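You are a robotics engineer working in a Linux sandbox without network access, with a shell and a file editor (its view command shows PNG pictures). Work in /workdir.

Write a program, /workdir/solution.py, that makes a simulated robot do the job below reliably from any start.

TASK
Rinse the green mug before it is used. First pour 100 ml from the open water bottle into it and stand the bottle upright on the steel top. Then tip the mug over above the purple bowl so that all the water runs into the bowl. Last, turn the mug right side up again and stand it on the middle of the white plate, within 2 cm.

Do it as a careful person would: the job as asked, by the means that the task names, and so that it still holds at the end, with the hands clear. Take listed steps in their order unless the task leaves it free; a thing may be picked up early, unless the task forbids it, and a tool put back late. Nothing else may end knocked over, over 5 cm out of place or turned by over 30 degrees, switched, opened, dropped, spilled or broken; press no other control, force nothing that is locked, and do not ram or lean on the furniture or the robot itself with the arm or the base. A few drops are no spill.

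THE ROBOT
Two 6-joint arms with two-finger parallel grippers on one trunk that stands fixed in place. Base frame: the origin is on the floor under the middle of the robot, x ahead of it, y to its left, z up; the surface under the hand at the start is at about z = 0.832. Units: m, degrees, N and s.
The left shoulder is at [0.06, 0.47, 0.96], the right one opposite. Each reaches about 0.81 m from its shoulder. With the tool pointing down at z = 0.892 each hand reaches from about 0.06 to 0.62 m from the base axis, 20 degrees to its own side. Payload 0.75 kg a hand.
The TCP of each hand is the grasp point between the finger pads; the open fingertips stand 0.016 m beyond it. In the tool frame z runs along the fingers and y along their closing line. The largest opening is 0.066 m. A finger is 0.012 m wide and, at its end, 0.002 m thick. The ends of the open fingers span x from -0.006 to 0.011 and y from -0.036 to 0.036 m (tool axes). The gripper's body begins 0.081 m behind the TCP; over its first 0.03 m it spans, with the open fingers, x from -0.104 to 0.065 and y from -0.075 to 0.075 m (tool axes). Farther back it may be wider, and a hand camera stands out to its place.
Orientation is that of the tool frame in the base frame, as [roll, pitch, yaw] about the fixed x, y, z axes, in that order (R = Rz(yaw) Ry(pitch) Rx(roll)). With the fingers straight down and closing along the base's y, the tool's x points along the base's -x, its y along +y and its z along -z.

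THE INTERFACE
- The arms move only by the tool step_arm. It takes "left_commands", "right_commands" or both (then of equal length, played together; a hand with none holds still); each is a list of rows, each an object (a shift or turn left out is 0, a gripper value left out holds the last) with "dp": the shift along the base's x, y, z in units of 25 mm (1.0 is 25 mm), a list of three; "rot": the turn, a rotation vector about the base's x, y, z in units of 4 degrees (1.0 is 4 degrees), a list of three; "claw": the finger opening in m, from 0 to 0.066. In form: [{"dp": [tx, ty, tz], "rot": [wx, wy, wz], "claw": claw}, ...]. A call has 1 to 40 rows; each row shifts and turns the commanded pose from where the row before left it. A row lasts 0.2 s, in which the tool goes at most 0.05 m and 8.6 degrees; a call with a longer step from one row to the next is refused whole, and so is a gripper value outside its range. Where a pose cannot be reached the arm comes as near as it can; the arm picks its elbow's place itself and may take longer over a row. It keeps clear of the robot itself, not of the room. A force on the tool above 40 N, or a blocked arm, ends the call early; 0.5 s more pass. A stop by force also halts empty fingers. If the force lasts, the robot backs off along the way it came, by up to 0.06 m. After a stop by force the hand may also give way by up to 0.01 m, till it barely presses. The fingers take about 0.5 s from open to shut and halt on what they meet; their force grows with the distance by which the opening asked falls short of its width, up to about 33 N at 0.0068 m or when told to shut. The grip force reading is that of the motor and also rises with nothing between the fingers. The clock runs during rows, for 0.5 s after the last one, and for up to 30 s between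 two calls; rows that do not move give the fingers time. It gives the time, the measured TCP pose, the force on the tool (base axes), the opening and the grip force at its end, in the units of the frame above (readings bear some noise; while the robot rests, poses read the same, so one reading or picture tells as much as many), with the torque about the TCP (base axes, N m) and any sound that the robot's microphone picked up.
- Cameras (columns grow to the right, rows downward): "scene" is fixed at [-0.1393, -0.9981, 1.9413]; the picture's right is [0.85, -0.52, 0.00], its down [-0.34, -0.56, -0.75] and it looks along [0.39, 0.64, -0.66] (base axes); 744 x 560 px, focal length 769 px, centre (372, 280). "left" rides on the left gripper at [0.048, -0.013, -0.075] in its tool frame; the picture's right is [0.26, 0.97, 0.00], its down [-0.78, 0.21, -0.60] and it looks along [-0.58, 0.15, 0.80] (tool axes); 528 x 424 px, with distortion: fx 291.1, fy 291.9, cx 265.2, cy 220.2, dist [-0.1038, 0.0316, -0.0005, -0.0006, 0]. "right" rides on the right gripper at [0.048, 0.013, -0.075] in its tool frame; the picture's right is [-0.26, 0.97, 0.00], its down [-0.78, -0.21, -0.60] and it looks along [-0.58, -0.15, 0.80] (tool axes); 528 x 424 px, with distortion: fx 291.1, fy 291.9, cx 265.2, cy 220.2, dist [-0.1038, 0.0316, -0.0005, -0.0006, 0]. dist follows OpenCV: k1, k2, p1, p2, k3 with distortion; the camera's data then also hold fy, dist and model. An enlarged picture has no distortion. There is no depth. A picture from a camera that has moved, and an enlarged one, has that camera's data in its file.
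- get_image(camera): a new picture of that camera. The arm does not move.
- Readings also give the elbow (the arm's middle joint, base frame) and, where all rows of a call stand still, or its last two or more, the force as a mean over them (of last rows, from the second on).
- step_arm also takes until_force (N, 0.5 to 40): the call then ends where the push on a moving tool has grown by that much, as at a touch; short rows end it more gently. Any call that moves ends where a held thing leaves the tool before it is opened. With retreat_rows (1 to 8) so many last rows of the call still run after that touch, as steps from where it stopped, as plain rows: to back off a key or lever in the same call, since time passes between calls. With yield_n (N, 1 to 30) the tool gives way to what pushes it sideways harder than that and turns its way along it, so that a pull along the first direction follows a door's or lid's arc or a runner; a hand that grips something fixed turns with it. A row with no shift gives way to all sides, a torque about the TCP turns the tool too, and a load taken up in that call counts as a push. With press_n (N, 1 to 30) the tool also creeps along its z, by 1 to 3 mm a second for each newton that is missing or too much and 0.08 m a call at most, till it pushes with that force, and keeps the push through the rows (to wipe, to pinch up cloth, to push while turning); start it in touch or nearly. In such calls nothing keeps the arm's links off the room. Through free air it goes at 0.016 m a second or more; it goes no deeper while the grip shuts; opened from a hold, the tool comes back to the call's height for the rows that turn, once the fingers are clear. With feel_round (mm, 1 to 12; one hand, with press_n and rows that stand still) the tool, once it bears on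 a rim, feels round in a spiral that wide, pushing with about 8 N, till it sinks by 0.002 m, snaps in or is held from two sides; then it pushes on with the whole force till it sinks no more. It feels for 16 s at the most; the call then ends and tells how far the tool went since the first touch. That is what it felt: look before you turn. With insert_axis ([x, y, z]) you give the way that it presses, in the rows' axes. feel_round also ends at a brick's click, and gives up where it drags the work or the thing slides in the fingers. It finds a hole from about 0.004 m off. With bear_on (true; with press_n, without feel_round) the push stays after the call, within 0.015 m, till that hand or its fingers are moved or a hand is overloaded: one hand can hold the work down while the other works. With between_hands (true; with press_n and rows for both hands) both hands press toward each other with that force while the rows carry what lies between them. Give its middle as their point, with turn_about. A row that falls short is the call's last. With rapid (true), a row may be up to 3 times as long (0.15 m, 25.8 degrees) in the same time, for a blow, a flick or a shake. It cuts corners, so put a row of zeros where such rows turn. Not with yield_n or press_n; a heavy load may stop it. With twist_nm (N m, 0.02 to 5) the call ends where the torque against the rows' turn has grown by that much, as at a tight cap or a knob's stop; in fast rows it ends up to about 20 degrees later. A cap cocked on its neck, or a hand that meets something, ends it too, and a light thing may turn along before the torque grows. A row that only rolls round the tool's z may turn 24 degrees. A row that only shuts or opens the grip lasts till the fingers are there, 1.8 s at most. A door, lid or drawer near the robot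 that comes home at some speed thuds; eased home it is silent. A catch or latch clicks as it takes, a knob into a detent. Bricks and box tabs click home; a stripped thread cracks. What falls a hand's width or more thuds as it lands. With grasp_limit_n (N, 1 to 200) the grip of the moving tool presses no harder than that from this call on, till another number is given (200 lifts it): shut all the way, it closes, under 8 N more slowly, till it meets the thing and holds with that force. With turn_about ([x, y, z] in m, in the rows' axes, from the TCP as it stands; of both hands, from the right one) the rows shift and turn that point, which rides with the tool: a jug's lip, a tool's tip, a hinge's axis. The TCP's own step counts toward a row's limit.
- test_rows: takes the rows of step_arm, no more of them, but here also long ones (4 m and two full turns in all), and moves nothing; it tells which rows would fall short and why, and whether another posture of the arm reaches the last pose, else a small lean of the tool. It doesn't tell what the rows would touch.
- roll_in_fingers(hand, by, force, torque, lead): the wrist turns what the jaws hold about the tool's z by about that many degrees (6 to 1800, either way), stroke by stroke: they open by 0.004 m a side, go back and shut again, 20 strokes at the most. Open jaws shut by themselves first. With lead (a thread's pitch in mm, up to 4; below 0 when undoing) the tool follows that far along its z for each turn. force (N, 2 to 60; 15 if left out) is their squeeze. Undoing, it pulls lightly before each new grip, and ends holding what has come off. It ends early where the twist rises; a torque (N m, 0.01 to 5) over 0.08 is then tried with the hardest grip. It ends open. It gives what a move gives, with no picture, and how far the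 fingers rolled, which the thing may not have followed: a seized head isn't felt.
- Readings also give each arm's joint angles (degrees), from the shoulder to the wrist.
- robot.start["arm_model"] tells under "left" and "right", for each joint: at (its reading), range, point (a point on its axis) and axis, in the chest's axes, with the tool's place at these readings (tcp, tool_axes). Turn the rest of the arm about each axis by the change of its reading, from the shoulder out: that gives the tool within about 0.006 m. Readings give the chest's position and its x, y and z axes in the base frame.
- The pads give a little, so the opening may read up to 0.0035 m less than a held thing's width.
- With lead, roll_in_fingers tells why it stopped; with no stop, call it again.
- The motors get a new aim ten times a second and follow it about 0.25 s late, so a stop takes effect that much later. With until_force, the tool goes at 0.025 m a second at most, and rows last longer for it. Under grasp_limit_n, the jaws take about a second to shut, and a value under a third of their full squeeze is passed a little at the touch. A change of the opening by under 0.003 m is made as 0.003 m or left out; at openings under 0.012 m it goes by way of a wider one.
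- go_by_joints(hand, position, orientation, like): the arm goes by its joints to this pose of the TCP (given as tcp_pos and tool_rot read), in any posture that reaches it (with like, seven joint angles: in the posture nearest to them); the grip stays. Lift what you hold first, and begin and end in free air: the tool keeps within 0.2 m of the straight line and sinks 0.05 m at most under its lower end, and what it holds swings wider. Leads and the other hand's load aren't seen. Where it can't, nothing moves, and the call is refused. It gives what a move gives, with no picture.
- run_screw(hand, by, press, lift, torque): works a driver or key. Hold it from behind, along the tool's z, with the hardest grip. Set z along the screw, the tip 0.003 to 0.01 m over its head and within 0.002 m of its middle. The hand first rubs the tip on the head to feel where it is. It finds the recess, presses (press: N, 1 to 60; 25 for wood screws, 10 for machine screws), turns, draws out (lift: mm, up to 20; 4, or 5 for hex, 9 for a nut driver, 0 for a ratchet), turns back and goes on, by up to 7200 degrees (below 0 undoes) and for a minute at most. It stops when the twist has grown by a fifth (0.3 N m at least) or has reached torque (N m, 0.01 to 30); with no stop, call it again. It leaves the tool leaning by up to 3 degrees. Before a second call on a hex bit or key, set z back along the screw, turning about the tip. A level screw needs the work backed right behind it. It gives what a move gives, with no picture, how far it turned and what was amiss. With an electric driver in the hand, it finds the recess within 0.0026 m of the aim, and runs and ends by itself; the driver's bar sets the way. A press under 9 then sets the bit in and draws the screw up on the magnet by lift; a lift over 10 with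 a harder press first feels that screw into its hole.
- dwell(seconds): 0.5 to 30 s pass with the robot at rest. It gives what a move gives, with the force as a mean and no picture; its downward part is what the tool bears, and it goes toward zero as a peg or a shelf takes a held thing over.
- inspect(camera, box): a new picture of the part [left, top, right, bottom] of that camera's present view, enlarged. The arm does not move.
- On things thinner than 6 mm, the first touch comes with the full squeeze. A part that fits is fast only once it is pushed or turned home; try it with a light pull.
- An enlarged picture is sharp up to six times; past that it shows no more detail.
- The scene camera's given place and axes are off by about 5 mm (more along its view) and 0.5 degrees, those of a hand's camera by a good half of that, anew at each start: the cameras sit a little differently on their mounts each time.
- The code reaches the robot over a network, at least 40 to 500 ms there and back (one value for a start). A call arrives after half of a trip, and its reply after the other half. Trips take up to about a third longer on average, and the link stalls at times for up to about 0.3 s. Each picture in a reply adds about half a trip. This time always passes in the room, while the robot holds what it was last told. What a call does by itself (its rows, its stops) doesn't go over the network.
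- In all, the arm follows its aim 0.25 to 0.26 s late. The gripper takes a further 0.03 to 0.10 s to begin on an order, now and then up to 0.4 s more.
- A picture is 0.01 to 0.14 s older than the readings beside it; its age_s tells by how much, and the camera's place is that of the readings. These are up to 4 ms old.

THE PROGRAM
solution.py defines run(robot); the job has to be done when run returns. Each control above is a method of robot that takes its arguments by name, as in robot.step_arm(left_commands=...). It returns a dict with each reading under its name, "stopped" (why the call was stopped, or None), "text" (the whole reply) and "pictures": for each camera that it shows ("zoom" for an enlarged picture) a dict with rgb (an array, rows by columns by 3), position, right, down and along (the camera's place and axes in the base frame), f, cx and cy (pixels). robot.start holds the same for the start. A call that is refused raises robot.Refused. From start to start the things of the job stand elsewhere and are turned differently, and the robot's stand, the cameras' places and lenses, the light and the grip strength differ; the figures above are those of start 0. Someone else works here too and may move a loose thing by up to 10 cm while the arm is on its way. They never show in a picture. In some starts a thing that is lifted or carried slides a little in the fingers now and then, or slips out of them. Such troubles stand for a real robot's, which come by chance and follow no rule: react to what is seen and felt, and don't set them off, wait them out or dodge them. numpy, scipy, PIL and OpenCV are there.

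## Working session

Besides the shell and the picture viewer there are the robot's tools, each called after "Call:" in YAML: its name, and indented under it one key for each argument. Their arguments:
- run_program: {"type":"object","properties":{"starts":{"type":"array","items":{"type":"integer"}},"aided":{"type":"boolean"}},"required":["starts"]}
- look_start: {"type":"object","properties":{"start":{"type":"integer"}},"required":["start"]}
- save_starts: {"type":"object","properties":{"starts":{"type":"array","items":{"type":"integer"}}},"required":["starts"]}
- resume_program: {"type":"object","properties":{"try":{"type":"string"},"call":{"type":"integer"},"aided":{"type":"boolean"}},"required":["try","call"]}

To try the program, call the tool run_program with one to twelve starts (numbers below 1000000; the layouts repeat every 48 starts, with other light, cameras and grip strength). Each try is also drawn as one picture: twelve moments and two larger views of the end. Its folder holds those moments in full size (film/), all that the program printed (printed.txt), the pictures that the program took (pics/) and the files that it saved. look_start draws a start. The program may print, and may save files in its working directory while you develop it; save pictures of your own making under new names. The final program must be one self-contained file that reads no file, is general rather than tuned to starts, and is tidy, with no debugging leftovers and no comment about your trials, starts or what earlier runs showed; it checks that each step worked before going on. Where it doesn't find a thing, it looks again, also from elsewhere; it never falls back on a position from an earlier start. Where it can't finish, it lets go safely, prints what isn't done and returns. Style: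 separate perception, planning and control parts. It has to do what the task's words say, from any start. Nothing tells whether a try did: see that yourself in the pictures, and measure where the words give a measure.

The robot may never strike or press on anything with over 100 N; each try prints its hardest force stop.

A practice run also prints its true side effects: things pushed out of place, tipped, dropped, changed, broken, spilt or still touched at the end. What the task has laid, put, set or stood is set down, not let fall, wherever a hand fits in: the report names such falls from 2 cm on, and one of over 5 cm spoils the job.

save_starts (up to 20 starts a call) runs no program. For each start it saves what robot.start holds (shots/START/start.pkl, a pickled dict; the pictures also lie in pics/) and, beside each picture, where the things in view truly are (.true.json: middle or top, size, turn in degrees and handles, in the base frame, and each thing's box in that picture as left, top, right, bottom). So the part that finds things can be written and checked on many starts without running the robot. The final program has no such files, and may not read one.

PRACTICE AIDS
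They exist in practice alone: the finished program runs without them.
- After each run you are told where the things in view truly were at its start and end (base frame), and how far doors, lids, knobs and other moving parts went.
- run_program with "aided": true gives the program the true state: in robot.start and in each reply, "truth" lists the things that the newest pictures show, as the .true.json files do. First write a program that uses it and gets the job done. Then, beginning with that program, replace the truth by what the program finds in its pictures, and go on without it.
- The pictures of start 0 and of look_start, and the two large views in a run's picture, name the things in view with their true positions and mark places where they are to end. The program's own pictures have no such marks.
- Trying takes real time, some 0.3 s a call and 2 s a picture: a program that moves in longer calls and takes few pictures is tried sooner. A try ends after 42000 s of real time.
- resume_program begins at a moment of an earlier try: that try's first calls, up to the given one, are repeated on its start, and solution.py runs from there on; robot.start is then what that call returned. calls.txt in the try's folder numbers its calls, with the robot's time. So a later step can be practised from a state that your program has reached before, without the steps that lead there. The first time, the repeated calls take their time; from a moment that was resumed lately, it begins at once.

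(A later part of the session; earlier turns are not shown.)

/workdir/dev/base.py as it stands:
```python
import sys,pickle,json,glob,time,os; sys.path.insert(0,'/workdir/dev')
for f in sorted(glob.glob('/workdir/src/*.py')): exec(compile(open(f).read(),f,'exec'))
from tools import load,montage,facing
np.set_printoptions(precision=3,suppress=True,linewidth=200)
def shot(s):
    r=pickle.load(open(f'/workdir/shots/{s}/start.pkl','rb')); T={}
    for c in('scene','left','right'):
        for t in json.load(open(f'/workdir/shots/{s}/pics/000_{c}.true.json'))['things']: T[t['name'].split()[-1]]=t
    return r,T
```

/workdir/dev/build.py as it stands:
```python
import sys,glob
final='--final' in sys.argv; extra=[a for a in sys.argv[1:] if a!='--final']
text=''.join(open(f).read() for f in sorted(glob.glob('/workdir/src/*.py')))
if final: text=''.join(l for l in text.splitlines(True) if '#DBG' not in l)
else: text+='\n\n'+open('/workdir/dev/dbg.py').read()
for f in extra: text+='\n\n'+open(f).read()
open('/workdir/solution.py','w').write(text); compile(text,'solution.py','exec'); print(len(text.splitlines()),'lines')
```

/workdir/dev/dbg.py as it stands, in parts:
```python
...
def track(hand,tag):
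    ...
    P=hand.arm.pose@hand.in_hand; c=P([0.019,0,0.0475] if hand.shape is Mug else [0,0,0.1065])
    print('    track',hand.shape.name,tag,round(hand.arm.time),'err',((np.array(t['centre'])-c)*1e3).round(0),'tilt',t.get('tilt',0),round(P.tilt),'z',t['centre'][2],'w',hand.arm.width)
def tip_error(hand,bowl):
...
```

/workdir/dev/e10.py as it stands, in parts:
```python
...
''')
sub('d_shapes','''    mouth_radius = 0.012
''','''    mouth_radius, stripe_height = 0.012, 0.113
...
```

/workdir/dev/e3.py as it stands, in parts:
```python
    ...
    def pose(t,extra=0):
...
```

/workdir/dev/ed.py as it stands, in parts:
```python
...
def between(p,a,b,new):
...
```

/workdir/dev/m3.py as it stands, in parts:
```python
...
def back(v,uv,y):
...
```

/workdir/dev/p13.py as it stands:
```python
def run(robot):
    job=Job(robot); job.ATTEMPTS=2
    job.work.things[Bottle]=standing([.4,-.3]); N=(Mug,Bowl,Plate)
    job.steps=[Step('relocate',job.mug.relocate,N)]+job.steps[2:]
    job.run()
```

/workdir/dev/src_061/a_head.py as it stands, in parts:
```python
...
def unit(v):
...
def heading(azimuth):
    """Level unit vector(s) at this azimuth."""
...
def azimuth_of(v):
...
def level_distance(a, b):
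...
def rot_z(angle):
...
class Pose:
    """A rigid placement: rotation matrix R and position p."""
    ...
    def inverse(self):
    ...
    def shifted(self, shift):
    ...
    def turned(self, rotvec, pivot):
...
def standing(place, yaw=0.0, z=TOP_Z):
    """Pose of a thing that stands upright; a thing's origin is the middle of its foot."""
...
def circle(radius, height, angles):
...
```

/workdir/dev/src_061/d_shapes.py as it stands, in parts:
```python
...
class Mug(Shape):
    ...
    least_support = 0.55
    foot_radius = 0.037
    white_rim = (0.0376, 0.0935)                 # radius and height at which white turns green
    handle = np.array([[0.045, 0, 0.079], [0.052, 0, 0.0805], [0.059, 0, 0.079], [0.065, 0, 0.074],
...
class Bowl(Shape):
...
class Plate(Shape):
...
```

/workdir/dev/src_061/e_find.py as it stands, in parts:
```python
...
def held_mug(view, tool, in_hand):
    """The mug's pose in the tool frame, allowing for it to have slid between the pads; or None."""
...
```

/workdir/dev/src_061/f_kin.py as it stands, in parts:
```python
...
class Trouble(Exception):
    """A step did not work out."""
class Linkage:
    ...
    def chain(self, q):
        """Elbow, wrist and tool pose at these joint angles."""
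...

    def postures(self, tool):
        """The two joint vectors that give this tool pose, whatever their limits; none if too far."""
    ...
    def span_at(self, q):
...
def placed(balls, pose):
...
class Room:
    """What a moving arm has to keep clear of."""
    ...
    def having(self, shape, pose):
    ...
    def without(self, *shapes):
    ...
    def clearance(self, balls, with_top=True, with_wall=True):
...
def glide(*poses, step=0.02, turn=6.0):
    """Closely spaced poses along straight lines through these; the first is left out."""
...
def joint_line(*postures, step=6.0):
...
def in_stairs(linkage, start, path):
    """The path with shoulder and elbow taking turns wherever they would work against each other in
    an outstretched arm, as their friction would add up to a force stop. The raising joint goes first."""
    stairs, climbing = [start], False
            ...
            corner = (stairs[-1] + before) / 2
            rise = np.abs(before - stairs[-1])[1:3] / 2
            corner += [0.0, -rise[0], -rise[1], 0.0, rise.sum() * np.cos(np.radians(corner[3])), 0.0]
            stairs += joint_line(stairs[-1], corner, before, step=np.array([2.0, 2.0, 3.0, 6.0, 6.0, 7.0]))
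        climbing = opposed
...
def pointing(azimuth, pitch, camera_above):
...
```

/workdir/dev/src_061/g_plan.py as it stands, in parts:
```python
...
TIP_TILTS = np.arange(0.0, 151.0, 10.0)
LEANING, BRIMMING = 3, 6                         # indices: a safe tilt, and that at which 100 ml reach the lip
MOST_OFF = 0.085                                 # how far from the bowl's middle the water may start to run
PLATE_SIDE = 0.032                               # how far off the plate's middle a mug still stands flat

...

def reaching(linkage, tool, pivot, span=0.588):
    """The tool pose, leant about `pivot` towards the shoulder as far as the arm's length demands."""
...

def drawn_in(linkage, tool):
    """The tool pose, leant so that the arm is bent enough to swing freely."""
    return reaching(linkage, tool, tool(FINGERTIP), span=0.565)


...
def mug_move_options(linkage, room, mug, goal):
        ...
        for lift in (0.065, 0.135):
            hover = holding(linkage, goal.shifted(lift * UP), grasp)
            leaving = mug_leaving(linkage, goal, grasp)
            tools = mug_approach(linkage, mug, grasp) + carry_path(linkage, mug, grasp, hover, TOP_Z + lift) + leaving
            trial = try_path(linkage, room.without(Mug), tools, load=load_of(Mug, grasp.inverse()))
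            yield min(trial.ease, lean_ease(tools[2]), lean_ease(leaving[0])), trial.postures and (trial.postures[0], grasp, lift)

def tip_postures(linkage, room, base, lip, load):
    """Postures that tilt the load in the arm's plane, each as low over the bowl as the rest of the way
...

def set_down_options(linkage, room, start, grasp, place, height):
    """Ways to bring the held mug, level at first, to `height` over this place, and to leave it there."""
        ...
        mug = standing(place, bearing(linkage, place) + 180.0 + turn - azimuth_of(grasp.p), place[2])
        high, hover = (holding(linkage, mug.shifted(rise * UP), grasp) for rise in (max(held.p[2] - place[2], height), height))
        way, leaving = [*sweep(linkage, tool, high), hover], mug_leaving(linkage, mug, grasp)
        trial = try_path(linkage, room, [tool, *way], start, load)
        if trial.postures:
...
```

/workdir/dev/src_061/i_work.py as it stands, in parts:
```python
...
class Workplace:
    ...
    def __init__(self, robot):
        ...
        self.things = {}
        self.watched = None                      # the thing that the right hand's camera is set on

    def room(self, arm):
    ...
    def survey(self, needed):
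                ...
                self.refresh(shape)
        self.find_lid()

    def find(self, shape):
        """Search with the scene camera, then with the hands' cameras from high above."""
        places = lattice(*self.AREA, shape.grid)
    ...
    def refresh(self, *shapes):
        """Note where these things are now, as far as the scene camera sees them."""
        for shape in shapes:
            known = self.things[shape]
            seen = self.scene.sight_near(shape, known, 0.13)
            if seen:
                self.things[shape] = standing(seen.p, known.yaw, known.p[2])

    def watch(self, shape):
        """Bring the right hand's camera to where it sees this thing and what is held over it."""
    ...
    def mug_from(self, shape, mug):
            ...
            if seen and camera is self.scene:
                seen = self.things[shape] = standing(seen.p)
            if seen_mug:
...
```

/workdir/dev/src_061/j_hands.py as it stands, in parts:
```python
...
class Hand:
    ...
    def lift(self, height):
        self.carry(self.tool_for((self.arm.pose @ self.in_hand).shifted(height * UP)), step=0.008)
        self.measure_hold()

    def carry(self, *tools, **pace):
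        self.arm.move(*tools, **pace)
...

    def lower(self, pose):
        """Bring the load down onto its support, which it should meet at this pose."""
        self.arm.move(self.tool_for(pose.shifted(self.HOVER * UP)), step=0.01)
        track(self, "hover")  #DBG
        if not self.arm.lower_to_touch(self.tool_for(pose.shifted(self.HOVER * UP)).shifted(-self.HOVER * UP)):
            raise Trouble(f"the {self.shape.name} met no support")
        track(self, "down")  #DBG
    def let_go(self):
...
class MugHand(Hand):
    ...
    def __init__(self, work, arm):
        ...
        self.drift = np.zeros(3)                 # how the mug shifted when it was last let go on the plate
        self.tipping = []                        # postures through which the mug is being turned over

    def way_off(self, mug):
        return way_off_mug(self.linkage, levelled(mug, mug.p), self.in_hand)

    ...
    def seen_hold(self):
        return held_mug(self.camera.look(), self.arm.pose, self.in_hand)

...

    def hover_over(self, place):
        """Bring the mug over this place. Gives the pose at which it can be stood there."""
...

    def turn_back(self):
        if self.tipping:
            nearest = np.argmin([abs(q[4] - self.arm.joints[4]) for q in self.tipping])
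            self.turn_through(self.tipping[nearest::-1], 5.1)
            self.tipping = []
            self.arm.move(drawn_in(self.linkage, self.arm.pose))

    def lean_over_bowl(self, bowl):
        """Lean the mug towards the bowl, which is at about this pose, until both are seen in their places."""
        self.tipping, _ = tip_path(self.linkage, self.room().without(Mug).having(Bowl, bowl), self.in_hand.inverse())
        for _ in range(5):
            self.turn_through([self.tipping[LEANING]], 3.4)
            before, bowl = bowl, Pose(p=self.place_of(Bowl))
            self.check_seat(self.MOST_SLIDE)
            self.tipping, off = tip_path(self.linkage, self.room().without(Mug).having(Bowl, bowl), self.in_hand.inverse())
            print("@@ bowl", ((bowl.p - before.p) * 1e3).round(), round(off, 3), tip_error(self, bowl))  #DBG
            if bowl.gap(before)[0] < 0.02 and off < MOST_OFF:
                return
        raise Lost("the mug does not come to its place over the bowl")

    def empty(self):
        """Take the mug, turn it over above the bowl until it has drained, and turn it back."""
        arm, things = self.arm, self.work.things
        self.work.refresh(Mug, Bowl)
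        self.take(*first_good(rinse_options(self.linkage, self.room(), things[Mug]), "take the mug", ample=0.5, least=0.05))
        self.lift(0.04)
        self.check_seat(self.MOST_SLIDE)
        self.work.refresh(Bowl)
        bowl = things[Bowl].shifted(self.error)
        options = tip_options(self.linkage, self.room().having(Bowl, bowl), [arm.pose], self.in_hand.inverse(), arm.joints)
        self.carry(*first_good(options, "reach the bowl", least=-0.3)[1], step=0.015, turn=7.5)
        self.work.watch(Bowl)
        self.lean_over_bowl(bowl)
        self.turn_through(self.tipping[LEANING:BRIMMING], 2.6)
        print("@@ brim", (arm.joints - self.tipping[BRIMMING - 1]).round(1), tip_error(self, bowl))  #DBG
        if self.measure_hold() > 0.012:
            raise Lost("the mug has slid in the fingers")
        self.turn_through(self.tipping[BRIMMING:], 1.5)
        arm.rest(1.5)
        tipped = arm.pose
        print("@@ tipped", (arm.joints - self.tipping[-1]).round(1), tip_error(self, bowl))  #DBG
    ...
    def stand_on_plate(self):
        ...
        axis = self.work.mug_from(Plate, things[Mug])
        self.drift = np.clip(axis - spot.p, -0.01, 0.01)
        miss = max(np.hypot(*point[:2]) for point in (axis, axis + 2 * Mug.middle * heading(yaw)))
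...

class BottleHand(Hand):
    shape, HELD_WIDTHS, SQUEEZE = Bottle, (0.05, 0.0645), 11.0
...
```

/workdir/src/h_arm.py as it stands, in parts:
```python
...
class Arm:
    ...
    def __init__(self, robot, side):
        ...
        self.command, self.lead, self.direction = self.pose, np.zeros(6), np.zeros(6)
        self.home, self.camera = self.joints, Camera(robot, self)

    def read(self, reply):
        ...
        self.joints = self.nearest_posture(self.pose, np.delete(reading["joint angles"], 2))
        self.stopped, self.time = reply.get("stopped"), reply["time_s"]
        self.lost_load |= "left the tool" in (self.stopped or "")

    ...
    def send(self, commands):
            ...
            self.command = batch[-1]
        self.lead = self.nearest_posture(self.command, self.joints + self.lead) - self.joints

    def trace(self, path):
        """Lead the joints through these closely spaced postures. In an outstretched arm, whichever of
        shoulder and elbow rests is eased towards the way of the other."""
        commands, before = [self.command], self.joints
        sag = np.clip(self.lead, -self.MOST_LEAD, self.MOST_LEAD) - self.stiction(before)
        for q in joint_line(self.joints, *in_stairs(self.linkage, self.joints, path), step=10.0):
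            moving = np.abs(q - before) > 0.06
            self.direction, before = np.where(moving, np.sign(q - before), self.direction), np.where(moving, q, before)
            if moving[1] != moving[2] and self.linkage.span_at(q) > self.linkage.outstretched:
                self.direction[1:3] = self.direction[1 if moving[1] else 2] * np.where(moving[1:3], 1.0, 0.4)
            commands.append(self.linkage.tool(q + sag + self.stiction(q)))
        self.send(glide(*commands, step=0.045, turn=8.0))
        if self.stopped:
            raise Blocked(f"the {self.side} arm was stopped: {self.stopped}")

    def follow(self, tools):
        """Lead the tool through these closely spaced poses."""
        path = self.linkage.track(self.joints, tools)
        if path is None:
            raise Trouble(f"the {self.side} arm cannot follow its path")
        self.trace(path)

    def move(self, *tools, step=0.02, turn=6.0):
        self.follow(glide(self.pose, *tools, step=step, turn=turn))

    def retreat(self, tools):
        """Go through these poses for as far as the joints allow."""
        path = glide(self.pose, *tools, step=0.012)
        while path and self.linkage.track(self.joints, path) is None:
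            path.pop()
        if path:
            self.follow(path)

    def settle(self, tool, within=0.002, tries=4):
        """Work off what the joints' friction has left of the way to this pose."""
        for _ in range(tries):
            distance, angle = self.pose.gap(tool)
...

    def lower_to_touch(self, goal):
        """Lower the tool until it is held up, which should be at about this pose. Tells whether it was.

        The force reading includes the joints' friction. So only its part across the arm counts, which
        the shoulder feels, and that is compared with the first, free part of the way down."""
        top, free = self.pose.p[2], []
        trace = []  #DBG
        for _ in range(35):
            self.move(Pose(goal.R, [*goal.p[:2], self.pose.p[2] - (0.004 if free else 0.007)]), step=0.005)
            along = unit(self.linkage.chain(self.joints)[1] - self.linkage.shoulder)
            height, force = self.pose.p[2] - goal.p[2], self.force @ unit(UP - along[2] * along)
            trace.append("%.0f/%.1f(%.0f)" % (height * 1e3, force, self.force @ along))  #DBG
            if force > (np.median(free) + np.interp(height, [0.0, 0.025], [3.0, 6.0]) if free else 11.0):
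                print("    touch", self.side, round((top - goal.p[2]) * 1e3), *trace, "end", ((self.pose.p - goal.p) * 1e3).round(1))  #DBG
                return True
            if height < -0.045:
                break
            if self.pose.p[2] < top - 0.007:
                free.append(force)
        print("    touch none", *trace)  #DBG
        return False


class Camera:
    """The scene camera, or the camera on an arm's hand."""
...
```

Call:
resume_program:
  try: "061_start14"
  call: 104
  aided: true

```text
start 14: the program ran to its end; ended at 129 s after 0 calls; force stops 2, the hardest at 40 N; side effects: mug tipped; mug is still touched; picture: runs/065_start14/film.png
truly, at the start (base frame, m): sparkling water bottle middle [0.32, -0.253, 0.938], turned 71.0 degrees; mug middle [0.257, 0.195, 0.879], turned -90.0 degrees; steel draining top top [0.54, -0.01, 0.832], turned -90.0 degrees; purple mixing bowl middle [0.736, 0.156, 0.879], turned 22.0 degrees; dinner plate middle [0.413, -0.035, 0.844], turned -179.0 degrees; lid middle [0.48, -0.25, 0.838], turned -90.0 degrees
truly, at the end (base frame, m): sparkling water bottle middle [0.32, -0.253, 0.938], turned 71.0 degrees; mug middle [0.687, 0.164, 0.969], turned 102.0 degrees; steel draining top top [0.54, -0.01, 0.832], turned -90.0 degrees; purple mixing bowl middle [0.736, 0.156, 0.879], turned 22.0 degrees; dinner plate middle [0.413, -0.035, 0.844], turned -179.0 degrees; blue peeler middle [0.877, -0.148, 0.995], turned -90.0 degrees
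['time_s: 128.9', 'left_tcp_pos: [0.703, 0.1418, 1.0129]', 'left_tool_rot: [129.7, 0.2, 63.4]', 'left_ft_force: [12.9, -6.3, 2.9]', 'left_ft_torque: [0.05, 0.36, -0.08]', 'left_width: 0.004', 'left_grip_force: 28.9', 'left_joint angles: [27.1, 51.1, 0.0, 31.5, -0.4, 47.1, -89.3]', 'left_elbow: [0.3008, 0.347, 1.1019]', "left joints allow a turn about the tool's z of: [80.0, -260.0]", 'stops so far: 2, the hardest at 40 N', 'stopped in row 5 (left hand): the force on the tool passed its limit at 40 N (the readings are from after the stop); the commanded pose is now the measured one'] stopped in row 5 (left hand): the force on the tool passed its limit at 40 N (the readings are from after the stop); the commanded pose is now the measured one
```

```bash
cd /workdir; python3 - <<'E'
import sys; sys.path.insert(0,'dev'); from ed import *
# kinematics
sub('f_kin','''    def postures(self, tool):''','''    def hoisted(self, tool, rise):
        """The tool pose raised by the shoulder alone, with its orientation kept."""
        reach = tool.p - self.HAND * tool.axis - self.shoulder
        height = reach[2] + rise
        outward = np.sqrt(max(reach @ reach - height ** 2, 0.01))
        return tool.shifted(outward * heading(azimuth_of(reach)) + height * UP - reach)

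    def postures(self, tool):''')
sub('f_kin','''            rise = np.abs(before - stairs[-1])[1:3] / 2
''','''            rise = np.abs(before - stairs[-1])[1:3] / 2
            rise += rise[::-1] * [0.1, 0.5]
''')
sub('f_kin','''an outstretched arm, as their friction would add up to a force stop. The raising joint goes first."""''',
'''an outstretched arm, as their friction would add up to a force stop. The raising joint goes first,
    and the other one always goes along a little."""''')
# planning
sub('g_plan','span=0.588):','span=0.574):')
sub('g_plan','''def drawn_in(linkage, tool):
    """The tool pose, leant so that the arm is bent enough to swing freely."""
    return reaching(linkage, tool, tool(FINGERTIP), span=0.565)
''','''def drawn_in(linkage, tool):
    """The tool pose, leant so that the arm is bent enough to swing freely."""
    return reaching(linkage, tool, tool(FINGERTIP), span=EASY_SPAN)
''')
sub('g_plan','''LEANING, BRIMMING = 3, 6                         # indices: a safe tilt, and that at which 100 ml reach the lip
''','''LEANING, BRIMMING = 3, 6                         # indices: a safe tilt, and that at which 100 ml reach the lip
EASY_SPAN, LONGEST_SPAN = 0.565, 0.592           # from shoulder to wrist
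''')
between('g_plan','def tip_postures','def set_down_options','''def tip_postures(linkage, room, base, lip, load, least_rise):
    """Postures that tilt the load in the arm's plane, each as low over the bowl as the rest of the way
    allows. Above the posture `base` it is mainly the shoulder that lowers it, below that the elbow."""
    lip_heights = room.things[Bowl].p[2] + Bowl.height + np.interp(TIP_TILTS, [0.0, 40.0, 60.0], [0.135, 0.11, 0.03])
    path, rise = [], least_rise
    for tilt, lip_height in zip(TIP_TILTS[::-1], lip_heights[::-1]):
        for rise in np.arange(rise, 45.1, 0.5):
            shoulder, elbow = (rise, min(0.25 * rise, 2.0)) if rise > 0.0 else (0.0, 2.0 * rise)
            q = base + [0.0, -shoulder, -elbow, 0.0, shoulder + elbow - tilt, 0.0]
            tool = linkage.tool(q)
            balls = np.concatenate([linkage.balls(q), placed(load, tool)])
            if tool(lip)[2] > lip_height and room.clearance(balls, with_wall=False) > 0.025:
                break
        path.insert(0, q)
    return path


Tipping = namedtuple("Tipping", "forth back off")
Tipping.__doc__ = """A posture for each of the tipping tilts on the way forth, the same for the way back with
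the arm drawn in, and how far from the bowl's middle the water starts to run."""


def plan_tipping(linkage, room, grasp):
    """Turn the held mug over towards the shoulder, the pinched side going up and the foot clear of the wall."""
    lip = grasp.inverse()(circle(Mug.radius, Mug.height, azimuth_of(grasp.p) + 180.0))
    load, middle = load_of(Mug, grasp.inverse()), room.things[Bowl]((Bowl.height + 0.035) * UP)
    ahead = bearing(linkage, middle)
    upright, brimming = (pointing(ahead, 90.0 - tilt, camera_above=True) @ rot_z(90.0 * np.sign(lip[1]))
                         for tilt in TIP_TILTS[[0, BRIMMING]])
    best, fair = (middle - short * heading(ahead) - brimming @ (lip + linkage.HAND * UP) - linkage.shoulder
                  for short in (0.025, 0.048))

    def postures_at(span, least_rise):
        reach = np.sqrt(span ** 2 - best[2] ** 2) * heading(ahead) + (best[2] - linkage.HAND) * UP
        base = linkage.postures(Pose(upright, linkage.shoulder + reach))[0]
        return tip_postures(linkage, room.without(Mug), base, lip, load, least_rise)

    widest = min(np.clip(EASY_SPAN, np.linalg.norm(fair), np.linalg.norm(best)), LONGEST_SPAN)
    for span in widest - np.arange(0.0, 0.1, 0.004):
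        far = postures_at(span, -8.0)
        if max(placed(load, linkage.tool(q))[:, 0].max() for q in far) < Room.WALL_X - 0.028:
            break
    near = postures_at(min(span, EASY_SPAN), 0.0)
    return Tipping(near[:LEANING + 1] + far[LEANING + 1:], near, np.linalg.norm(linkage.tool(far[BRIMMING])(lip) - middle))


def bowl_overlook(linkage, tipping):
    """Tool pose from which the hand's camera sees the bowl beside the held mug."""
    return linkage.hoisted(linkage.tool(tipping.back[1]), 0.09)


def tip_options(linkage, room, before, grasp, start=None):
    """The way on from the tool poses `before` to where the held mug can be tipped over the bowl."""
    tipping = plan_tipping(linkage, room, grasp)
    way = carry_path(linkage, before[-1] @ grasp.inverse(), grasp, bowl_overlook(linkage, tipping), TOP_Z + Bowl.height + 0.04)
    trial = try_path(linkage, room.without(Mug), before + way, start, load_of(Mug, grasp.inverse()))
    yield min(trial.ease, (MOST_OFF + 0.01 - tipping.off) / 0.03), trial.postures and (trial.postures[0], way)


''')
sub('g_plan','''        high, hover = (holding(linkage, mug.shifted(rise * UP), grasp) for rise in (max(held.p[2] - place[2], height), height))
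''','''        high, hover = (holding(linkage, mug.shifted(rise * UP), grasp)
                       for rise in (np.clip(held.p[2] - place[2], height, 0.15), height))
''')
# arm
sub('h_arm','''        self.stopped, self.time = reply.get("stopped"), reply["time_s"]
''','''        self.time = reply["time_s"]
        self.stopped = reply.get("stopped") or ("a row fell short" if "out of reach" in reply.get("text", "") else None)
''')
between('h_arm','        self.lead = self.nearest_posture(self.command','    def follow','''        self.lead = self.nearest_posture(self.command, self.joints + self.lead) - self.joints
        if abs(self.lead[2]) > self.MOST_LEAD[2] or self.command.gap(self.pose)[0] > 0.07:
            print("@@ anchored", self.side, self.lead.round(1), self.command.gap(self.pose))  #DBG
            self.command, self.lead = self.pose, np.zeros(6)       # no sag is that large: the reckoning was off

    def leading(self, path):
        """Commanded tool poses that take the joints through these postures. In an outstretched arm,
        whichever of shoulder and elbow rests is eased towards the way of the other."""
        commands, before = [self.command], self.joints
        sag = np.clip(self.lead, -self.MOST_LEAD, self.MOST_LEAD) - self.stiction(before)
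        for q in joint_line(self.joints, *in_stairs(self.linkage, self.joints, path), step=10.0):
            moving = np.abs(q - before) > 0.06
            self.direction, before = np.where(moving, np.sign(q - before), self.direction), np.where(moving, q, before)
            if moving[1] != moving[2] and self.linkage.span_at(q) > self.linkage.outstretched:
                self.direction[1:3] = self.direction[1 if moving[1] else 2] * np.where(moving[1:3], 1.0, 0.7)
            commands.append(self.linkage.tool(q + sag + self.stiction(q)))
        return glide(*commands, step=0.045, turn=8.0)

    def trace(self, path):
        """Go through these closely spaced postures. An outstretched arm goes on after a stop if nothing
        presses on it from aside: along its length, the joints' friction alone can read as a large force."""
        for _ in range(4):
            self.send(self.leading(path))
            if not self.stopped:
                return
            print("@@ stop", self.side, self.stopped[:30], self.force, self.joints.round(), round(self.linkage.span_at(self.joints), 3), self.time)  #DBG
            if self.lost_load or self.linkage.span_at(self.joints) < 0.55 or np.linalg.norm(self.cross_force()) > 20.0:
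                break
            remoteness = np.abs(np.array(path) - self.joints).sum(axis=1)
            path = path[np.flatnonzero(remoteness < remoteness.min() + 3.0)[-1]:]
        raise Blocked(f"the {self.side} arm was stopped: {self.stopped}")

    def cross_force(self):
        """The force on the tool without its part along the line from the shoulder."""
        along = unit(self.linkage.chain(self.joints)[1] - self.linkage.shoulder)
        return self.force - (self.force @ along) * along

''')
between('h_arm','    def lower_to_touch','class Camera','''    def lower_to_touch(self, goal):
        """Lower the tool by the shoulder until it is held up, which should be at about this pose.
        Tells whether it was. The force is compared with that on the first, free part of the way."""
        top, free = self.pose.p[2], []
        trace = []  #DBG
        for _ in range(35):
            wrist = self.linkage.chain(self.joints)[1]
            level = Pose(goal.R, wrist + self.linkage.HAND * goal.axis)
            self.move(self.linkage.hoisted(level, self.pose.p[2] - level.p[2] - (0.004 if free else 0.007)), step=0.005)
            height, force = self.pose.p[2] - goal.p[2], self.cross_force()[2]
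            trace.append("%.0f/%.1f(%.0f)" % (height * 1e3, force, np.linalg.norm(self.force)))  #DBG
            if force > (np.median(free) + np.interp(height, [0.0, 0.025], [3.0, 6.0]) if free else 11.0):
                print("    touch", self.side, round((top - goal.p[2]) * 1e3), *trace, "end", ((self.pose.p - goal.p) * 1e3).round(1))  #DBG
                return True
            if height < -0.045:
                break
            if self.pose.p[2] < top - 0.007:
                free.append(force)
        print("    touch none", *trace)  #DBG
        return False


''')
sub('h_arm','''        self.home, self.camera = self.joints, Camera(robot, self)
''','''        self.home = self.joints - [25.0 * (side == "right"), 0.0, 0.0, 0.0, 0.0, 0.0]      # the right makes room
        self.camera = Camera(robot, self)
''')
# workplace
sub('i_work','''        self.watched = None                      # the thing that the right hand's camera is set on
''','''        self.plate_watched = False               # whether the right hand's camera is set on the plate
''')
sub('i_work','            self.watched = None\n','            self.plate_watched = False\n')
sub('i_work','''        self.find_lid()

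''','''        self.find_lid()
        self.go_home(self.right)

''')
between('i_work','    def watch(self',None,'''    def watch_plate(self):
        """Bring the right hand's camera to where it sees the plate and what is held over it."""
        try:
            options = witness_options(self.right.linkage, self.room(self.right), self.things[Plate](0.065 * UP))
            self.go_to(self.right, first_good(options, "look at the plate"))
            self.plate_watched = True
        except Trouble as trouble:
            print(f"The right hand cannot help: {trouble}")

    def cameras_on_plate(self):
        for _ in range(2):
            if self.plate_watched:
                yield self.right.camera
            yield self.scene
            self.watch_plate()

    def mug_from_plate(self, mug):
        """Where the middle of the mug's axis lies from that of the plate's foot; the mug is at about
        this pose. One camera has to see both, so that its errors cancel."""
        for camera in self.cameras_on_plate():
            plate = camera.sight_near(Plate, self.things[Plate], 0.15)
            seen = plate and camera.sight_near(MugBody, Pose(plate.R @ mug.R, mug.p), 0.08)
            if plate and camera is self.scene:
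                plate = self.things[Plate] = standing(plate.p)
            if seen:
                return plate.inverse()(seen(Mug.centre))
        raise Lost("the mug and the plate do not show together")
''')
sub('d_shapes','''    foot_radius = 0.037
''','''    foot_radius, centre = 0.037, 0.0475 * UP
''')
# hands
sub('j_hands','''        self.arm.move(self.tool_for(pose.shifted(self.HOVER * UP)), step=0.01)
        track(self, "hover")  #DBG
        if not self.arm.lower_to_touch(self.tool_for(pose.shifted(self.HOVER * UP)).shifted(-self.HOVER * UP)):
''','''        self.arm.settle(self.hovering(pose), within=0.003, tries=2)
        track(self, "hover")  #DBG
        if not self.arm.lower_to_touch(self.tool_for(pose)):
''')
sub('j_hands','''    def lower(self, pose):''','''    def hovering(self, pose):
        return self.linkage.hoisted(self.tool_for(pose), self.HOVER)

    def lower(self, pose):''')
sub('j_hands','''        self.tipping = []                        # postures through which the mug is being turned over
''','''        self.rim = None                          # how the rim showed on gripping
        self.tipping = None                      # the plan by which the mug is being turned over
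''')
sub('j_hands','''        self.measure_hold()
        self.as_gripped = self.in_hand
''','''        self.rim = gripped_rim(self.camera.look(), self.arm.pose, self.in_hand)
''')
between('j_hands','''        return held_mug(''','    def hover_over','''        slide = mug_slide(self.camera.look(), self.arm.pose, self.rim)
        return slide and slide @ self.as_gripped

''')
between('j_hands','    def turn_back','class BottleHand','''    def turn_back(self):
        if self.tipping:
            nearest = np.argmin(np.abs(TIP_TILTS - (180.0 - self.arm.pose.tilt)))
            self.turn_through(self.tipping.back[nearest::-1], 5.1)
            self.tipping = None

    def tipping_plan(self, bowl):
        return plan_tipping(self.linkage, self.room().having(Bowl, bowl), self.in_hand.inverse())

    def locate_bowl(self):
        """Carry the mug to where the bowl shows beside it. Gives the bowl's pose in the arm's readings."""
        arm, work = self.arm, self.work
        work.refresh(Bowl)
        bowl = work.things[Bowl].shifted(self.error)
        options = tip_options(self.linkage, self.room().having(Bowl, bowl), [arm.pose], self.in_hand.inverse(), arm.joints)
        self.carry(*first_good(options, "reach the bowl", least=-0.3)[1], step=0.015, turn=7.5)
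        for _ in range(3):
            seen = self.camera.sight_near(Bowl, bowl, 0.13)
            if seen is None and not work.refresh(Bowl):
                break
            before, bowl = bowl, levelled(seen, arm.pose.p) if seen else work.things[Bowl].shifted(self.error)
            print("@@ bowl", ((bowl.p - before.p) * 1e3).round(), seen and round(seen.tilt, 1), tip_error(self, bowl))  #DBG
            if level_distance(bowl.p, before.p) < 0.05:
                return bowl
            self.carry(bowl_overlook(self.linkage, self.tipping_plan(bowl)), step=0.015)
        raise Lost("the bowl does not show where it was")

    def empty(self):
        """Take the mug and hold it over the bowl, mouth down, until it has drained."""
        arm, things = self.arm, self.work.things
        self.work.refresh(Mug, Bowl)
        self.take(*first_good(rinse_options(self.linkage, self.room(), things[Mug]), "take the mug", ample=0.5, least=0.05))
        self.lift(0.04)
        self.check_seat(self.MOST_SLIDE)
        bowl, noted = self.locate_bowl(), things[Bowl]
        self.measure_hold()
        self.check_seat(self.MOST_SLIDE)
        self.tipping = self.tipping_plan(bowl)
        if self.tipping.off > MOST_OFF:
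            raise Trouble("the bowl is out of reach")
        self.turn_through(self.tipping.forth[1:BRIMMING], 3.4)
        print("@@ brim", round(self.tipping.off, 3), (arm.joints - self.tipping.forth[BRIMMING - 1]).round(1), tip_error(self, bowl))  #DBG
        self.work.refresh(Bowl)
        if self.measure_hold() > 0.012 or level_distance(things[Bowl].p, noted.p) > 0.04:
            raise Lost("the mug has slid or the bowl was moved")
        self.turn_through(self.tipping.forth[BRIMMING:], 1.5)
        arm.rest(1.5)
        print("@@ tipped", (arm.joints - self.tipping.forth[-1]).round(1), tip_error(self, bowl))  #DBG
        self.measure_hold()
        if (arm.pose @ self.in_hand).tilt < 120.0:
            raise Trouble("the mug did not turn far enough")

    def stand_on_plate(self):
        """Turn the mug upright, stand it on the plate's middle, let go and see where it stands."""
        things = self.work.things
        self.turn_back()
        if self.in_hand is None:
            self.take(*first_good(mug_take_options(self.linkage, self.room(), things[Mug]), "take the mug", least=0.05))
            self.lift(0.06)
        self.work.refresh(Plate)
        self.work.watch_plate()
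        self.measure_hold()
        yaw = self.hover_over(things[Plate](Plate.well_height * UP) + self.error).yaw
        spot = standing(-Mug.middle * heading(yaw) - 0.5 * self.drift, yaw, Plate.well_height)
        self.lower_onto_plate(spot)
        self.let_go()
        axis = self.work.mug_from_plate(things[Mug])
        self.drift = np.clip(axis - spot(Mug.centre), -0.01, 0.01)
        miss = max(np.hypot(*point[:2]) for point in (axis, axis + 2 * Mug.middle * heading(yaw)))
        print("@@ off", round(miss * 1e3, 1), "drift rad/tan", (self.drift @ rot_z(bearing(self.linkage, things[Mug].p)) * 1e3).round(1), "axis", (axis * 1e3).round(), round(yaw))  #DBG
        if miss > 0.0165:
            raise Trouble(f"the mug stands {miss * 1000:.0f} mm off the plate's middle")

    def lower_onto_plate(self, spot):
        """Aim and lower the mug until it is seen to stand at this pose from the plate's foot."""
        arm, things, touching = self.arm, self.work.things, False
        for attempt in range(8):
            self.measure_hold()
            mug = arm.pose @ self.in_hand
            guess = mug.shifted(-self.error)
            seen = self.work.mug_from_plate(guess.shifted(touching * (TOP_Z + spot.p[2] - guess.p[2]) * UP))
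            goal, miss = spot.shifted(mug(Mug.centre) - seen), seen - spot(Mug.centre)
            print("  over plate", (miss * 1e3).round(1))  #DBG
            if touching and np.hypot(*miss[:2]) < 0.004 + 0.0006 * attempt and miss[2] < 0.018:
                break
            hover = self.hovering(goal)
            self.carry(self.linkage.hoisted(arm.pose, max(hover.p[2] - arm.pose.p[2], 0.0)), hover, step=0.012)
            arm.settle(hover, tries=3)
            touching = np.hypot(*miss[:2]) < 0.022
            if touching:
                self.lower(goal)
        else:
            raise Trouble("the mug does not come to its place on the plate")
        things[Mug] = spot.shifted(things[Plate].p)


''')
sub('i_work','''        """Note where these things are now, as far as the scene camera sees them."""
        for shape in shapes:
            known = self.things[shape]
            seen = self.scene.sight_near(shape, known, 0.13)
            if seen:
                self.things[shape] = standing(seen.p, known.yaw, known.p[2])
''','''        """Note where these things are now, as far as the scene camera sees them. Tells whether it saw all."""
        sightings = {shape: self.scene.sight_near(shape, self.things[shape], 0.13) for shape in shapes}
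        for shape, seen in sightings.items():
            if seen:
                self.things[shape] = standing(seen.p, self.things[shape].yaw, self.things[shape].p[2])
        return all(sightings.values())
''')
E
grep -n "def holding" -A4 src/g_plan.py
```

```text
122:def holding(linkage, mug, grasp):
123-    """Tool pose that holds the mug at this pose; far out, the mug has to lean on the edge of its foot."""
124-    return reaching(linkage, mug @ grasp, mug.p - Mug.foot_radius * heading(bearing(linkage, mug.p)))
125-
126-
```

```bash
cd /workdir; python3 - <<'E'
import sys; sys.path.insert(0,'dev'); from ed import *
sub('g_plan','mug @ grasp, mug.p - Mug.foot_radius','mug @ grasp, mug(Mug.centre) - Mug.foot_radius')
sub('j_hands','levelled(mug, mug.p), self.in_hand','levelled(mug, mug(Mug.centre)), self.in_hand')
E
cat > dev/t10.py <<'E'
exec(open('/workdir/dev/t3.py').read().split("if __name__")[0])
for s in eval(sys.argv[1]):
    th=things_of(s); room=Room(th).without(Mug)
    for g in list(wall_grasps(L,standing(th[Mug].p,-120)))[:1]:
        t0=time.time(); T=plan_tipping(L,room,g); P=T.forth; lip=g.inverse()(circle(Mug.radius,Mug.height,azimuth_of(g.p)+180)); load=load_of(Mug,g.inverse())
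        q0=L.postures(bowl_overlook(L,T))[0]; st=np.array([2,1.5,3,6,3.4,7])
        F=in_stairs(L,q0,joint_line(q0,*P[1:],step=st)); B=in_stairs(L,P[-1],joint_line(P[-1],*T.back[::-1],step=st))
        cl=lambda Q:round(1e3*min(room.clearance(np.concatenate([L.balls(q),placed(load,L.tool(q))])) for q in Q))
        print(s,'d %.3f off %.3f span %.3f lever %.3f'%(level_distance(th[Bowl].p,L.shoulder),T.off,max(map(L.span_at,F)),max(map(L.lever,F))),cl(F),cl(B),len(F),len(B),'slack %.1f'%min(map(L.slack,F+B)),'%.1fs'%(time.time()-t0))
        if len(sys.argv)>2:
          for Q in (F,B): print('   ',*['%d:%.0f,%.0f/%d/%d'%(180-L.tool(q).tilt,q[1],q[2],*(1e3*((L.tool(q)(lip)-th[Bowl]([0,0,.095]))@rot_z(bearing(L,th[Bowl].p)))[[0,2]])) for q in Q[::2]])
E
python3 dev/t10.py 'range(0,48,2)'; python3 dev/t10.py '[14]' 1
```

```text
0 d 0.677 off 0.033 span 0.569 lever 0.611 23 24 63 57 slack 22.6 0.0s
2 d 0.700 off 0.049 span 0.576 lever 0.615 25 37 62 56 slack 19.4 0.0s
4 d 0.722 off 0.049 span 0.595 lever 0.641 24 35 73 58 slack 5.8 0.0s
6 d 0.600 off 0.030 span 0.504 lever 0.541 24 24 65 58 slack 11.0 0.0s
8 d 0.693 off 0.048 span 0.569 lever 0.608 25 35 63 57 slack 22.6 0.0s
10 d 0.721 off 0.049 span 0.594 lever 0.640 26 35 73 58 slack 6.3 0.0s
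12 d 0.688 off 0.043 span 0.574 lever 0.609 23 32 61 57 slack 21.0 0.0s
14 d 0.745 off 0.072 span 0.595 lever 0.640 31 26 73 58 slack 5.8 0.0s
16 d 0.709 off 0.049 span 0.586 lever 0.626 24 38 66 55 slack 12.4 0.0s
18 d 0.703 off 0.049 span 0.579 lever 0.619 24 38 64 55 slack 16.9 0.0s
20 d 0.705 off 0.049 span 0.581 lever 0.621 24 39 64 55 slack 15.6 0.0s
22 d 0.715 off 0.049 span 0.591 lever 0.634 23 36 69 56 slack 8.2 0.0s
24 d 0.747 off 0.074 span 0.595 lever 0.640 31 25 74 58 slack 5.8 0.0s
26 d 0.735 off 0.062 span 0.595 lever 0.640 28 29 74 58 slack 5.8 0.0s
28 d 0.630 off 0.028 span 0.531 lever 0.571 22 22 65 58 slack 15.0 0.0s
30 d 0.716 off 0.049 span 0.592 lever 0.634 23 37 69 56 slack 8.2 0.0s
32 d 0.730 off 0.061 span 0.591 lever 0.635 22 32 71 57 slack 8.7 0.0s
34 d 0.656 off 0.030 span 0.556 lever 0.597 24 24 64 58 slack 19.6 0.0s
36 d 0.690 off 0.045 span 0.574 lever 0.608 23 33 62 57 slack 21.0 0.0s
38 d 0.730 off 0.061 span 0.591 lever 0.635 26 31 71 57 slack 8.7 0.0s
40 d 0.515 off 0.029 span 0.424 lever 0.456 23 23 70 60 slack 2.5 0.0s
42 d 0.508 off 0.029 span 0.418 lever 0.449 23 23 69 59 slack 2.0 0.0s
44 d 0.729 off 0.056 span 0.595 lever 0.641 27 32 73 58 slack 5.8 0.0s
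46 d 0.728 off 0.064 span 0.589 lever 0.630 27 32 68 56 slack 9.9 0.0s
14 d 0.745 off 0.072 span 0.595 lever 0.640 31 26 73 58 slack 5.8 0.0s
    10:20,49/-354/234 10:23,50/-330/201 10:27,51/-308/166 10:31,52/-289/130 16:31,52/-269/126 22:31,52/-250/122 27:31,52/-233/118 30:32,49/-225/130 31:31,44/-227/159 33:31,39/-233/187 34:33,37/-223/184 35:36,38/-198/149 37:40,38/-176/113 38:40,33/-180/142 40:43,34/-161/112 44:45,34/-141/95 48:47,35/-121/78 52:49,35/-103/62 56:50,35/-87/48 59:52,36/-71/35 64:52,38/-61/33 68:52,39/-52/33 72:52,41/-44/32 76:52,43/-37/31 80:52,45/-30/30 83:52,47/-25/30 88:52,49/-21/31 92:52,50/-17/35 97:52,51/-12/45 103:52,52/-8/59 110:52,52/-5/80 116:52,52/-5/100 123:52,52/-6/120 130:52,52/-10/140 136:52,52/-16/160 143:52,52/-25/178 150:52,52/-36/196
    149:50,51/-38/217 149:46,50/-44/259 149:43,50/-53/301 150:43,54/-55/279 143:43,54/-44/261 136:43,54/-36/243 130:43,54/-29/223 123:43,54/-25/203 116:43,54/-24/183 110:43,54/-24/163 103:43,54/-27/142 96:43,54/-33/123 90:43,54/-40/104 83:43,54/-50/86 76:43,54/-62/69 70:43,54/-76/54 63:43,54/-91/41 58:42,53/-107/42 54:40,53/-123/57 50:38,52/-141/73 46:36,52/-159/88 41:34,52/-179/104 37:32,52/-198/113 32:32,52/-215/114 27:31,52/-233/118 22:31,52/-250/122 16:31,52/-269/126 10:31,52/-289/130 3:31,52/-309/137
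```

```bash
cd /workdir; python3 - <<'E'
import sys; sys.path.insert(0,'dev'); from ed import *
sub('g_plan','tipping.back[1]), 0.09)','tipping.back[2]), 0.08)')
sub('j_hands','self.tipping.forth[1:BRIMMING]','self.tipping.forth[LEANING:BRIMMING]')
E
(python3 dev/t3.py 'range(0,24)' > /tmp/t3a.txt &  python3 dev/t3.py 'range(24,48)' > /tmp/t3b.txt; wait); cat /tmp/t3a.txt /tmp/t3b.txt | cut -c1-150; python3 dev/build.py dev/p13.py
```

```text
0 [0.281 0.113 0.832] 0.42 ('-68/-96', 0.065) -81/96 lean 33 set -0.25/5 2s
1 [0.284 0.155 0.832] 0.39 ('-81/96', 0.065) -81/96 lean 21 rinse 0.80/1 tip 0.80/1 set -0.42/4 1s
2 [0.403 0.063 0.841] 0.53 ('-81/96', 0.065) -81/96 lean 0 place 0.80/4 6s
3 [0.326 0.011 0.841] 0.53 ('-68/-96', 0.065) -116/96 lean 0 place 0.80/5 rinse 0.68/2 tip 0.68/1 6s
4 [ 0.407 -0.006  0.841] 0.59 ('-68/-96', 0.065) -81/96 lean 0 place 0.80/6 rinse 0.87/1 tip 0.87/1 3s
5 [ 0.367 -0.013  0.841] 0.57 ('-103/-96', 0.065) -116/96 lean 0 place 0.80/4 rinse 0.76/2 tip 0.76/1 5s
6 [0.334 0.125 0.832] 0.44 ('-81/96', 0.065) -81/96 lean 26 set 0.63/7 1s
7 [0.319 0.138 0.832] 0.42 ('-81/96', 0.065) -81/96 lean 18 set 0.86/7 2s
8 [0.317 0.161 0.832] 0.4 ('-81/96', 0.065) -81/96 lean 12 place 0.84/9 set 0.26/6 7s
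9 [0.334 0.127 0.832] 0.44 ('-81/96', 0.065) -81/96 lean 27 set -0.32/5 2s
10 [0.319 0.185 0.832] 0.39 ('-81/96', 0.065) -81/96 lean 6 place 0.84/6 bot 0.84/3 pour 0.85/5 3s
11 [0.342 0.03  0.841] 0.52 ('-68/-96', 0.065) -68/-96 lean 0 place 0.80/4 rinse 0.65/2 tip 0.65/1 6s
12 [0.355 0.105 0.841] 0.47 ('-81/96', 0.065) -81/96 lean 0 place 0.80/7 8s
13 [0.374 0.006 0.841] 0.56 ('-68/-96', 0.065) -116/96 lean 0 place 0.80/4 5s
14 [0.287 0.152 0.832] 0.39 ('-68/-96', 0.065) -81/96 lean 11 rinse 0.75/1 tip 0.75/1 2s
15 [ 0.352 -0.023  0.841] 0.57 ('-103/-96', 0.065) -103/-96 lean 0 place 0.80/4 rinse 0.85/2 tip 0.85/1 4s
16 [0.29  0.183 0.832] 0.37 ('-81/96', 0.065) -81/96 lean 3 place 0.81/6 bot 0.81/3 set 0.12/6 5s
17 [0.289 0.146 0.832] 0.4 ('-81/96', 0.065) -81/96 lean 23 place 0.87/8 bot 0.87/6 set -0.32/4 8s
18 [0.288 0.013 0.841] 0.51 ('-103/-96', 0.065) -116/96 lean 0 place 0.80/6 bot 0.90/3 rinse 0.76/2 tip 0.76/1 set 0.93/6 5s
19 [0.319 0.161 0.832] 0.4 ('-81/96', 0.065) -81/96 lean 12 place 0.84/8 set 0.40/7 5s
20 [0.416 0.06  0.841] 0.54 ('-81/96', 0.065) -81/96 lean 0 place 0.80/3 4s
21 [0.295 0.144 0.832] 0.4 ('-81/96', 0.065) -81/96 lean 17 set 0.89/7 1s
22 [0.403 0.076 0.841] 0.52 ('-81/96', 0.065) -81/96 lean 0 place 0.80/2 5s
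23 [ 0.353 -0.02   0.841] 0.57 ('-103/-96', 0.065) -103/-96 lean 0 place 0.80/5 rinse 0.93/3 tip 0.93/1 6s
24 [0.319 0.144 0.832] 0.42 ('-81/96', 0.065) -81/96 lean 18 place 0.86/10 rinse 0.71/1 tip 0.71/1 set 0.86/7 4s
25 [ 0.37  -0.014  0.841] 0.58 ('-103/-96', 0.065) -116/96 lean 0 place 0.80/4 rinse 0.79/2 tip 0.79/1 4s
26 [0.407 0.012 0.841] 0.57 ('-81/96', 0.065) -81/96 lean 0 place 0.80/4 4s
27 [ 0.387 -0.025  0.841] 0.59 ('-116/96', 0.065) -116/96 lean 2 place 0.80/5 5s
28 [0.535 0.031 0.832] 0.65 ('-81/96', 0.065) -81/96 lean 0 place 0.85/7 move 0.85/12 rinse 0.82/1 8s
29 [0.319 0.166 0.832] 0.4 ('-81/96', 0.065) -81/96 lean 13 set 0.43/7 1s
30 [0.418 0.075 0.841] 0.53 ('-81/96', 0.065) -81/96 lean 0 place 0.80/2 3s
31 [0.368 0.029 0.841] 0.54 ('-68/-96', 0.065) -81/96 lean 0 place 0.80/3 rinse 0.58/1 tip 0.58/1 5s
32 [0.428 0.044 0.841] 0.56 ('-81/96', 0.065) -81/96 lean 0 place 0.80/6 2s
33 [0.319 0.143 0.832] 0.42 ('-81/96', 0.065) -81/96 lean 15 place 0.86/7 6s
34 [0.277 0.185 0.832] 0.36 ('-81/96', 0.065) -81/96 lean 1 place 0.92/6 set -0.09/6 5s
35 [0.319 0.184 0.832] 0.39 ('-81/96', 0.065) -81/96 lean 15 place 0.87/9 bot 0.87/6 pour 0.87/5 set 0.93/7 5s
36 [0.276 0.15  0.832] 0.39 ('-81/96', 0.065) -81/96 lean 23 set -0.61/4 1s
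37 [0.319 0.146 0.832] 0.41 ('-81/96', 0.065) -81/96 lean 19 set 0.72/7 2s
38 [0.378 0.047 0.841] 0.53 ('-81/96', 0.065) -81/96 lean 0 place 0.80/2 5s
39 [0.319 0.169 0.832] 0.4 ('-81/96', 0.065) -81/96 lean 9 place 0.85/8 3s
40 [0.286 0.174 0.832] 0.37 ('-81/96', 0.065) -81/96 lean 7 place 0.83/8 set 0.83/7 6s
41 [0.385 0.018 0.841] 0.56 ('-68/-96', 0.065) -81/96 lean 0 place 0.80/3 rinse 0.81/1 tip 0.81/1 5s
42 [0.3   0.185 0.832] 0.37 ('-81/96', 0.065) -81/96 lean 15 place 0.85/7 bot 0.85/6 set 0.26/6 8s
43 [0.309 0.17  0.832] 0.39 ('-81/96', 0.065) -81/96 lean 8 place 0.90/8 7s
44 [0.402 0.024 0.841] 0.56 ('-81/96', 0.065) -81/96 lean 0 place 0.80/3 4s
45 [0.298 0.185 0.832] 0.37 ('-81/96', 0.065) -81/96 lean 6 place 0.92/7 set 0.89/7 5s
46 [0.402 0.045 0.841] 0.55 ('-81/96', 0.065) -81/96 lean 0 place 0.80/2 7s
47 [0.319 0.129 0.832] 0.43 ('-81/96', 0.065) -81/96 lean 28 set 0.58/7 1s
2232 lines
```

```bash
cd /workdir; python3 - <<'E'
import sys; sys.path.insert(0,'dev'); from ed import *
sub('g_plan','mug @ grasp, mug(Mug.centre) - Mug.foot_radius','mug @ grasp, mug.p - Mug.foot_radius')
sub('j_hands','levelled(mug, mug(Mug.centre)), self.in_hand','levelled(mug, mug.p), self.in_hand')
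sub('d_shapes','    foot_radius, centre = 0.037, 0.0475 * UP\n','    foot_radius = 0.037\n')
sub('i_work','''        """Where the middle of the mug's axis lies from that of the plate's foot; the mug is at about
        this pose. One camera has to see both, so that its errors cancel."""''','''        """Where the mug, which is at about this pose, lies from the middle of the plate's foot.

        One camera has to see both, so that its errors cancel."""''')
sub('i_work','(seen(Mug.centre))','(seen.p)')
sub('j_hands','axis - spot(Mug.centre)','axis - spot.p')
sub('j_hands','''            goal, miss = spot.shifted(mug(Mug.centre) - seen), seen - spot(Mug.centre)
''','''            goal, miss = spot.shifted(mug.p - seen), seen - spot.p - Mug.foot_radius * np.radians(mug.tilt) * UP
''')
sub('j_hands','miss[2] < 0.018','miss[2] < 0.014')
between('g_plan','def reaching','def drawn_in','''def reaching(linkage, tool, pivot, spans=(0.572, 0.586)):
    """The tool pose, leant about `pivot` towards the shoulder as far as the arm's length demands.
    The arm is stretched from the first span to the second only as the lean grows large."""
    for lean in np.arange(0.0, 55.0, 0.5):
        if linkage.span(tool) <= np.interp(lean, [8.0, 20.0], spans):
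            break
        tool = tool.turned(0.5 * heading(bearing(linkage, pivot) - 90.0), pivot)
    return tool


''')
sub('g_plan','span=EASY_SPAN)','spans=(EASY_SPAN, EASY_SPAN))')
sub('g_plan','''        high, hover = (holding(linkage, mug.shifted(rise * UP), grasp)
                       for rise in (np.clip(held.p[2] - place[2], height, 0.15), height))
        way, leaving = [*sweep(linkage, tool, high), hover], mug_leaving(linkage, mug, grasp)
''','''        leaving = mug_leaving(linkage, mug, grasp)
        high, hover = (linkage.hoisted(leaving[0], rise) for rise in (np.clip(held.p[2] - place[2], height, 0.15), height))
        way = [*sweep(linkage, tool, high), hover]
''')
sub('g_plan','''            hover = holding(linkage, goal.shifted(lift * UP), grasp)
            leaving = mug_leaving(linkage, goal, grasp)
''','''            leaving = mug_leaving(linkage, goal, grasp)
            hover = linkage.hoisted(leaving[0], lift)
''')
E
sed -i "s/'z',t\['centre'\]\[2\]/'at',t['centre']/" dev/dbg.py; grep -n "lift" src/j_hands.py src/g_plan.py
```

```text
src/j_hands.py:72:    def lift(self, height):
src/j_hands.py:173:        posture, grasp, lift = first_good(mug_move_options(self.linkage, self.room(), things[Mug], goal), "move the mug")
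src/j_hands.py:174:        print("@@ relocate", goal.p, lift)  #DBG
src/j_hands.py:177:        self.lift(lift)
src/j_hands.py:184:        self.carry(*sweep(self.linkage, self.arm.pose, self.tool_for(target.shifted(lift * UP))))
src/j_hands.py:230:        self.lift(0.04)
src/j_hands.py:256:            self.lift(0.06)
src/j_hands.py:313:        """Centre the open fingers over the neck, slide them down the shoulder, grip and lift."""
src/j_hands.py:320:        self.lift(BOTTLE_LIFT)
src/g_plan.py:59:def lifted_clear(room, tool, balls, gap):
src/g_plan.py:173:    """Ways to take the mug and stand it at `goal`: first posture, grasp and lift."""
src/g_plan.py:175:        for lift in (0.065, 0.135):
src/g_plan.py:177:            hover = linkage.hoisted(leaving[0], lift)
src/g_plan.py:178:            tools = mug_approach(linkage, mug, grasp) + carry_path(linkage, mug, grasp, hover, TOP_Z + lift) + leaving
src/g_plan.py:180:            yield min(trial.ease, lean_ease(tools[2]), lean_ease(leaving[0])), trial.postures and (trial.postures[0], grasp, lift)
src/g_plan.py:291:        rise = max(lifted_clear(room.without(Mug), tool, balls, gap).p[2], lifted_clear(room, tool, balls, 0.018).p[2])
```

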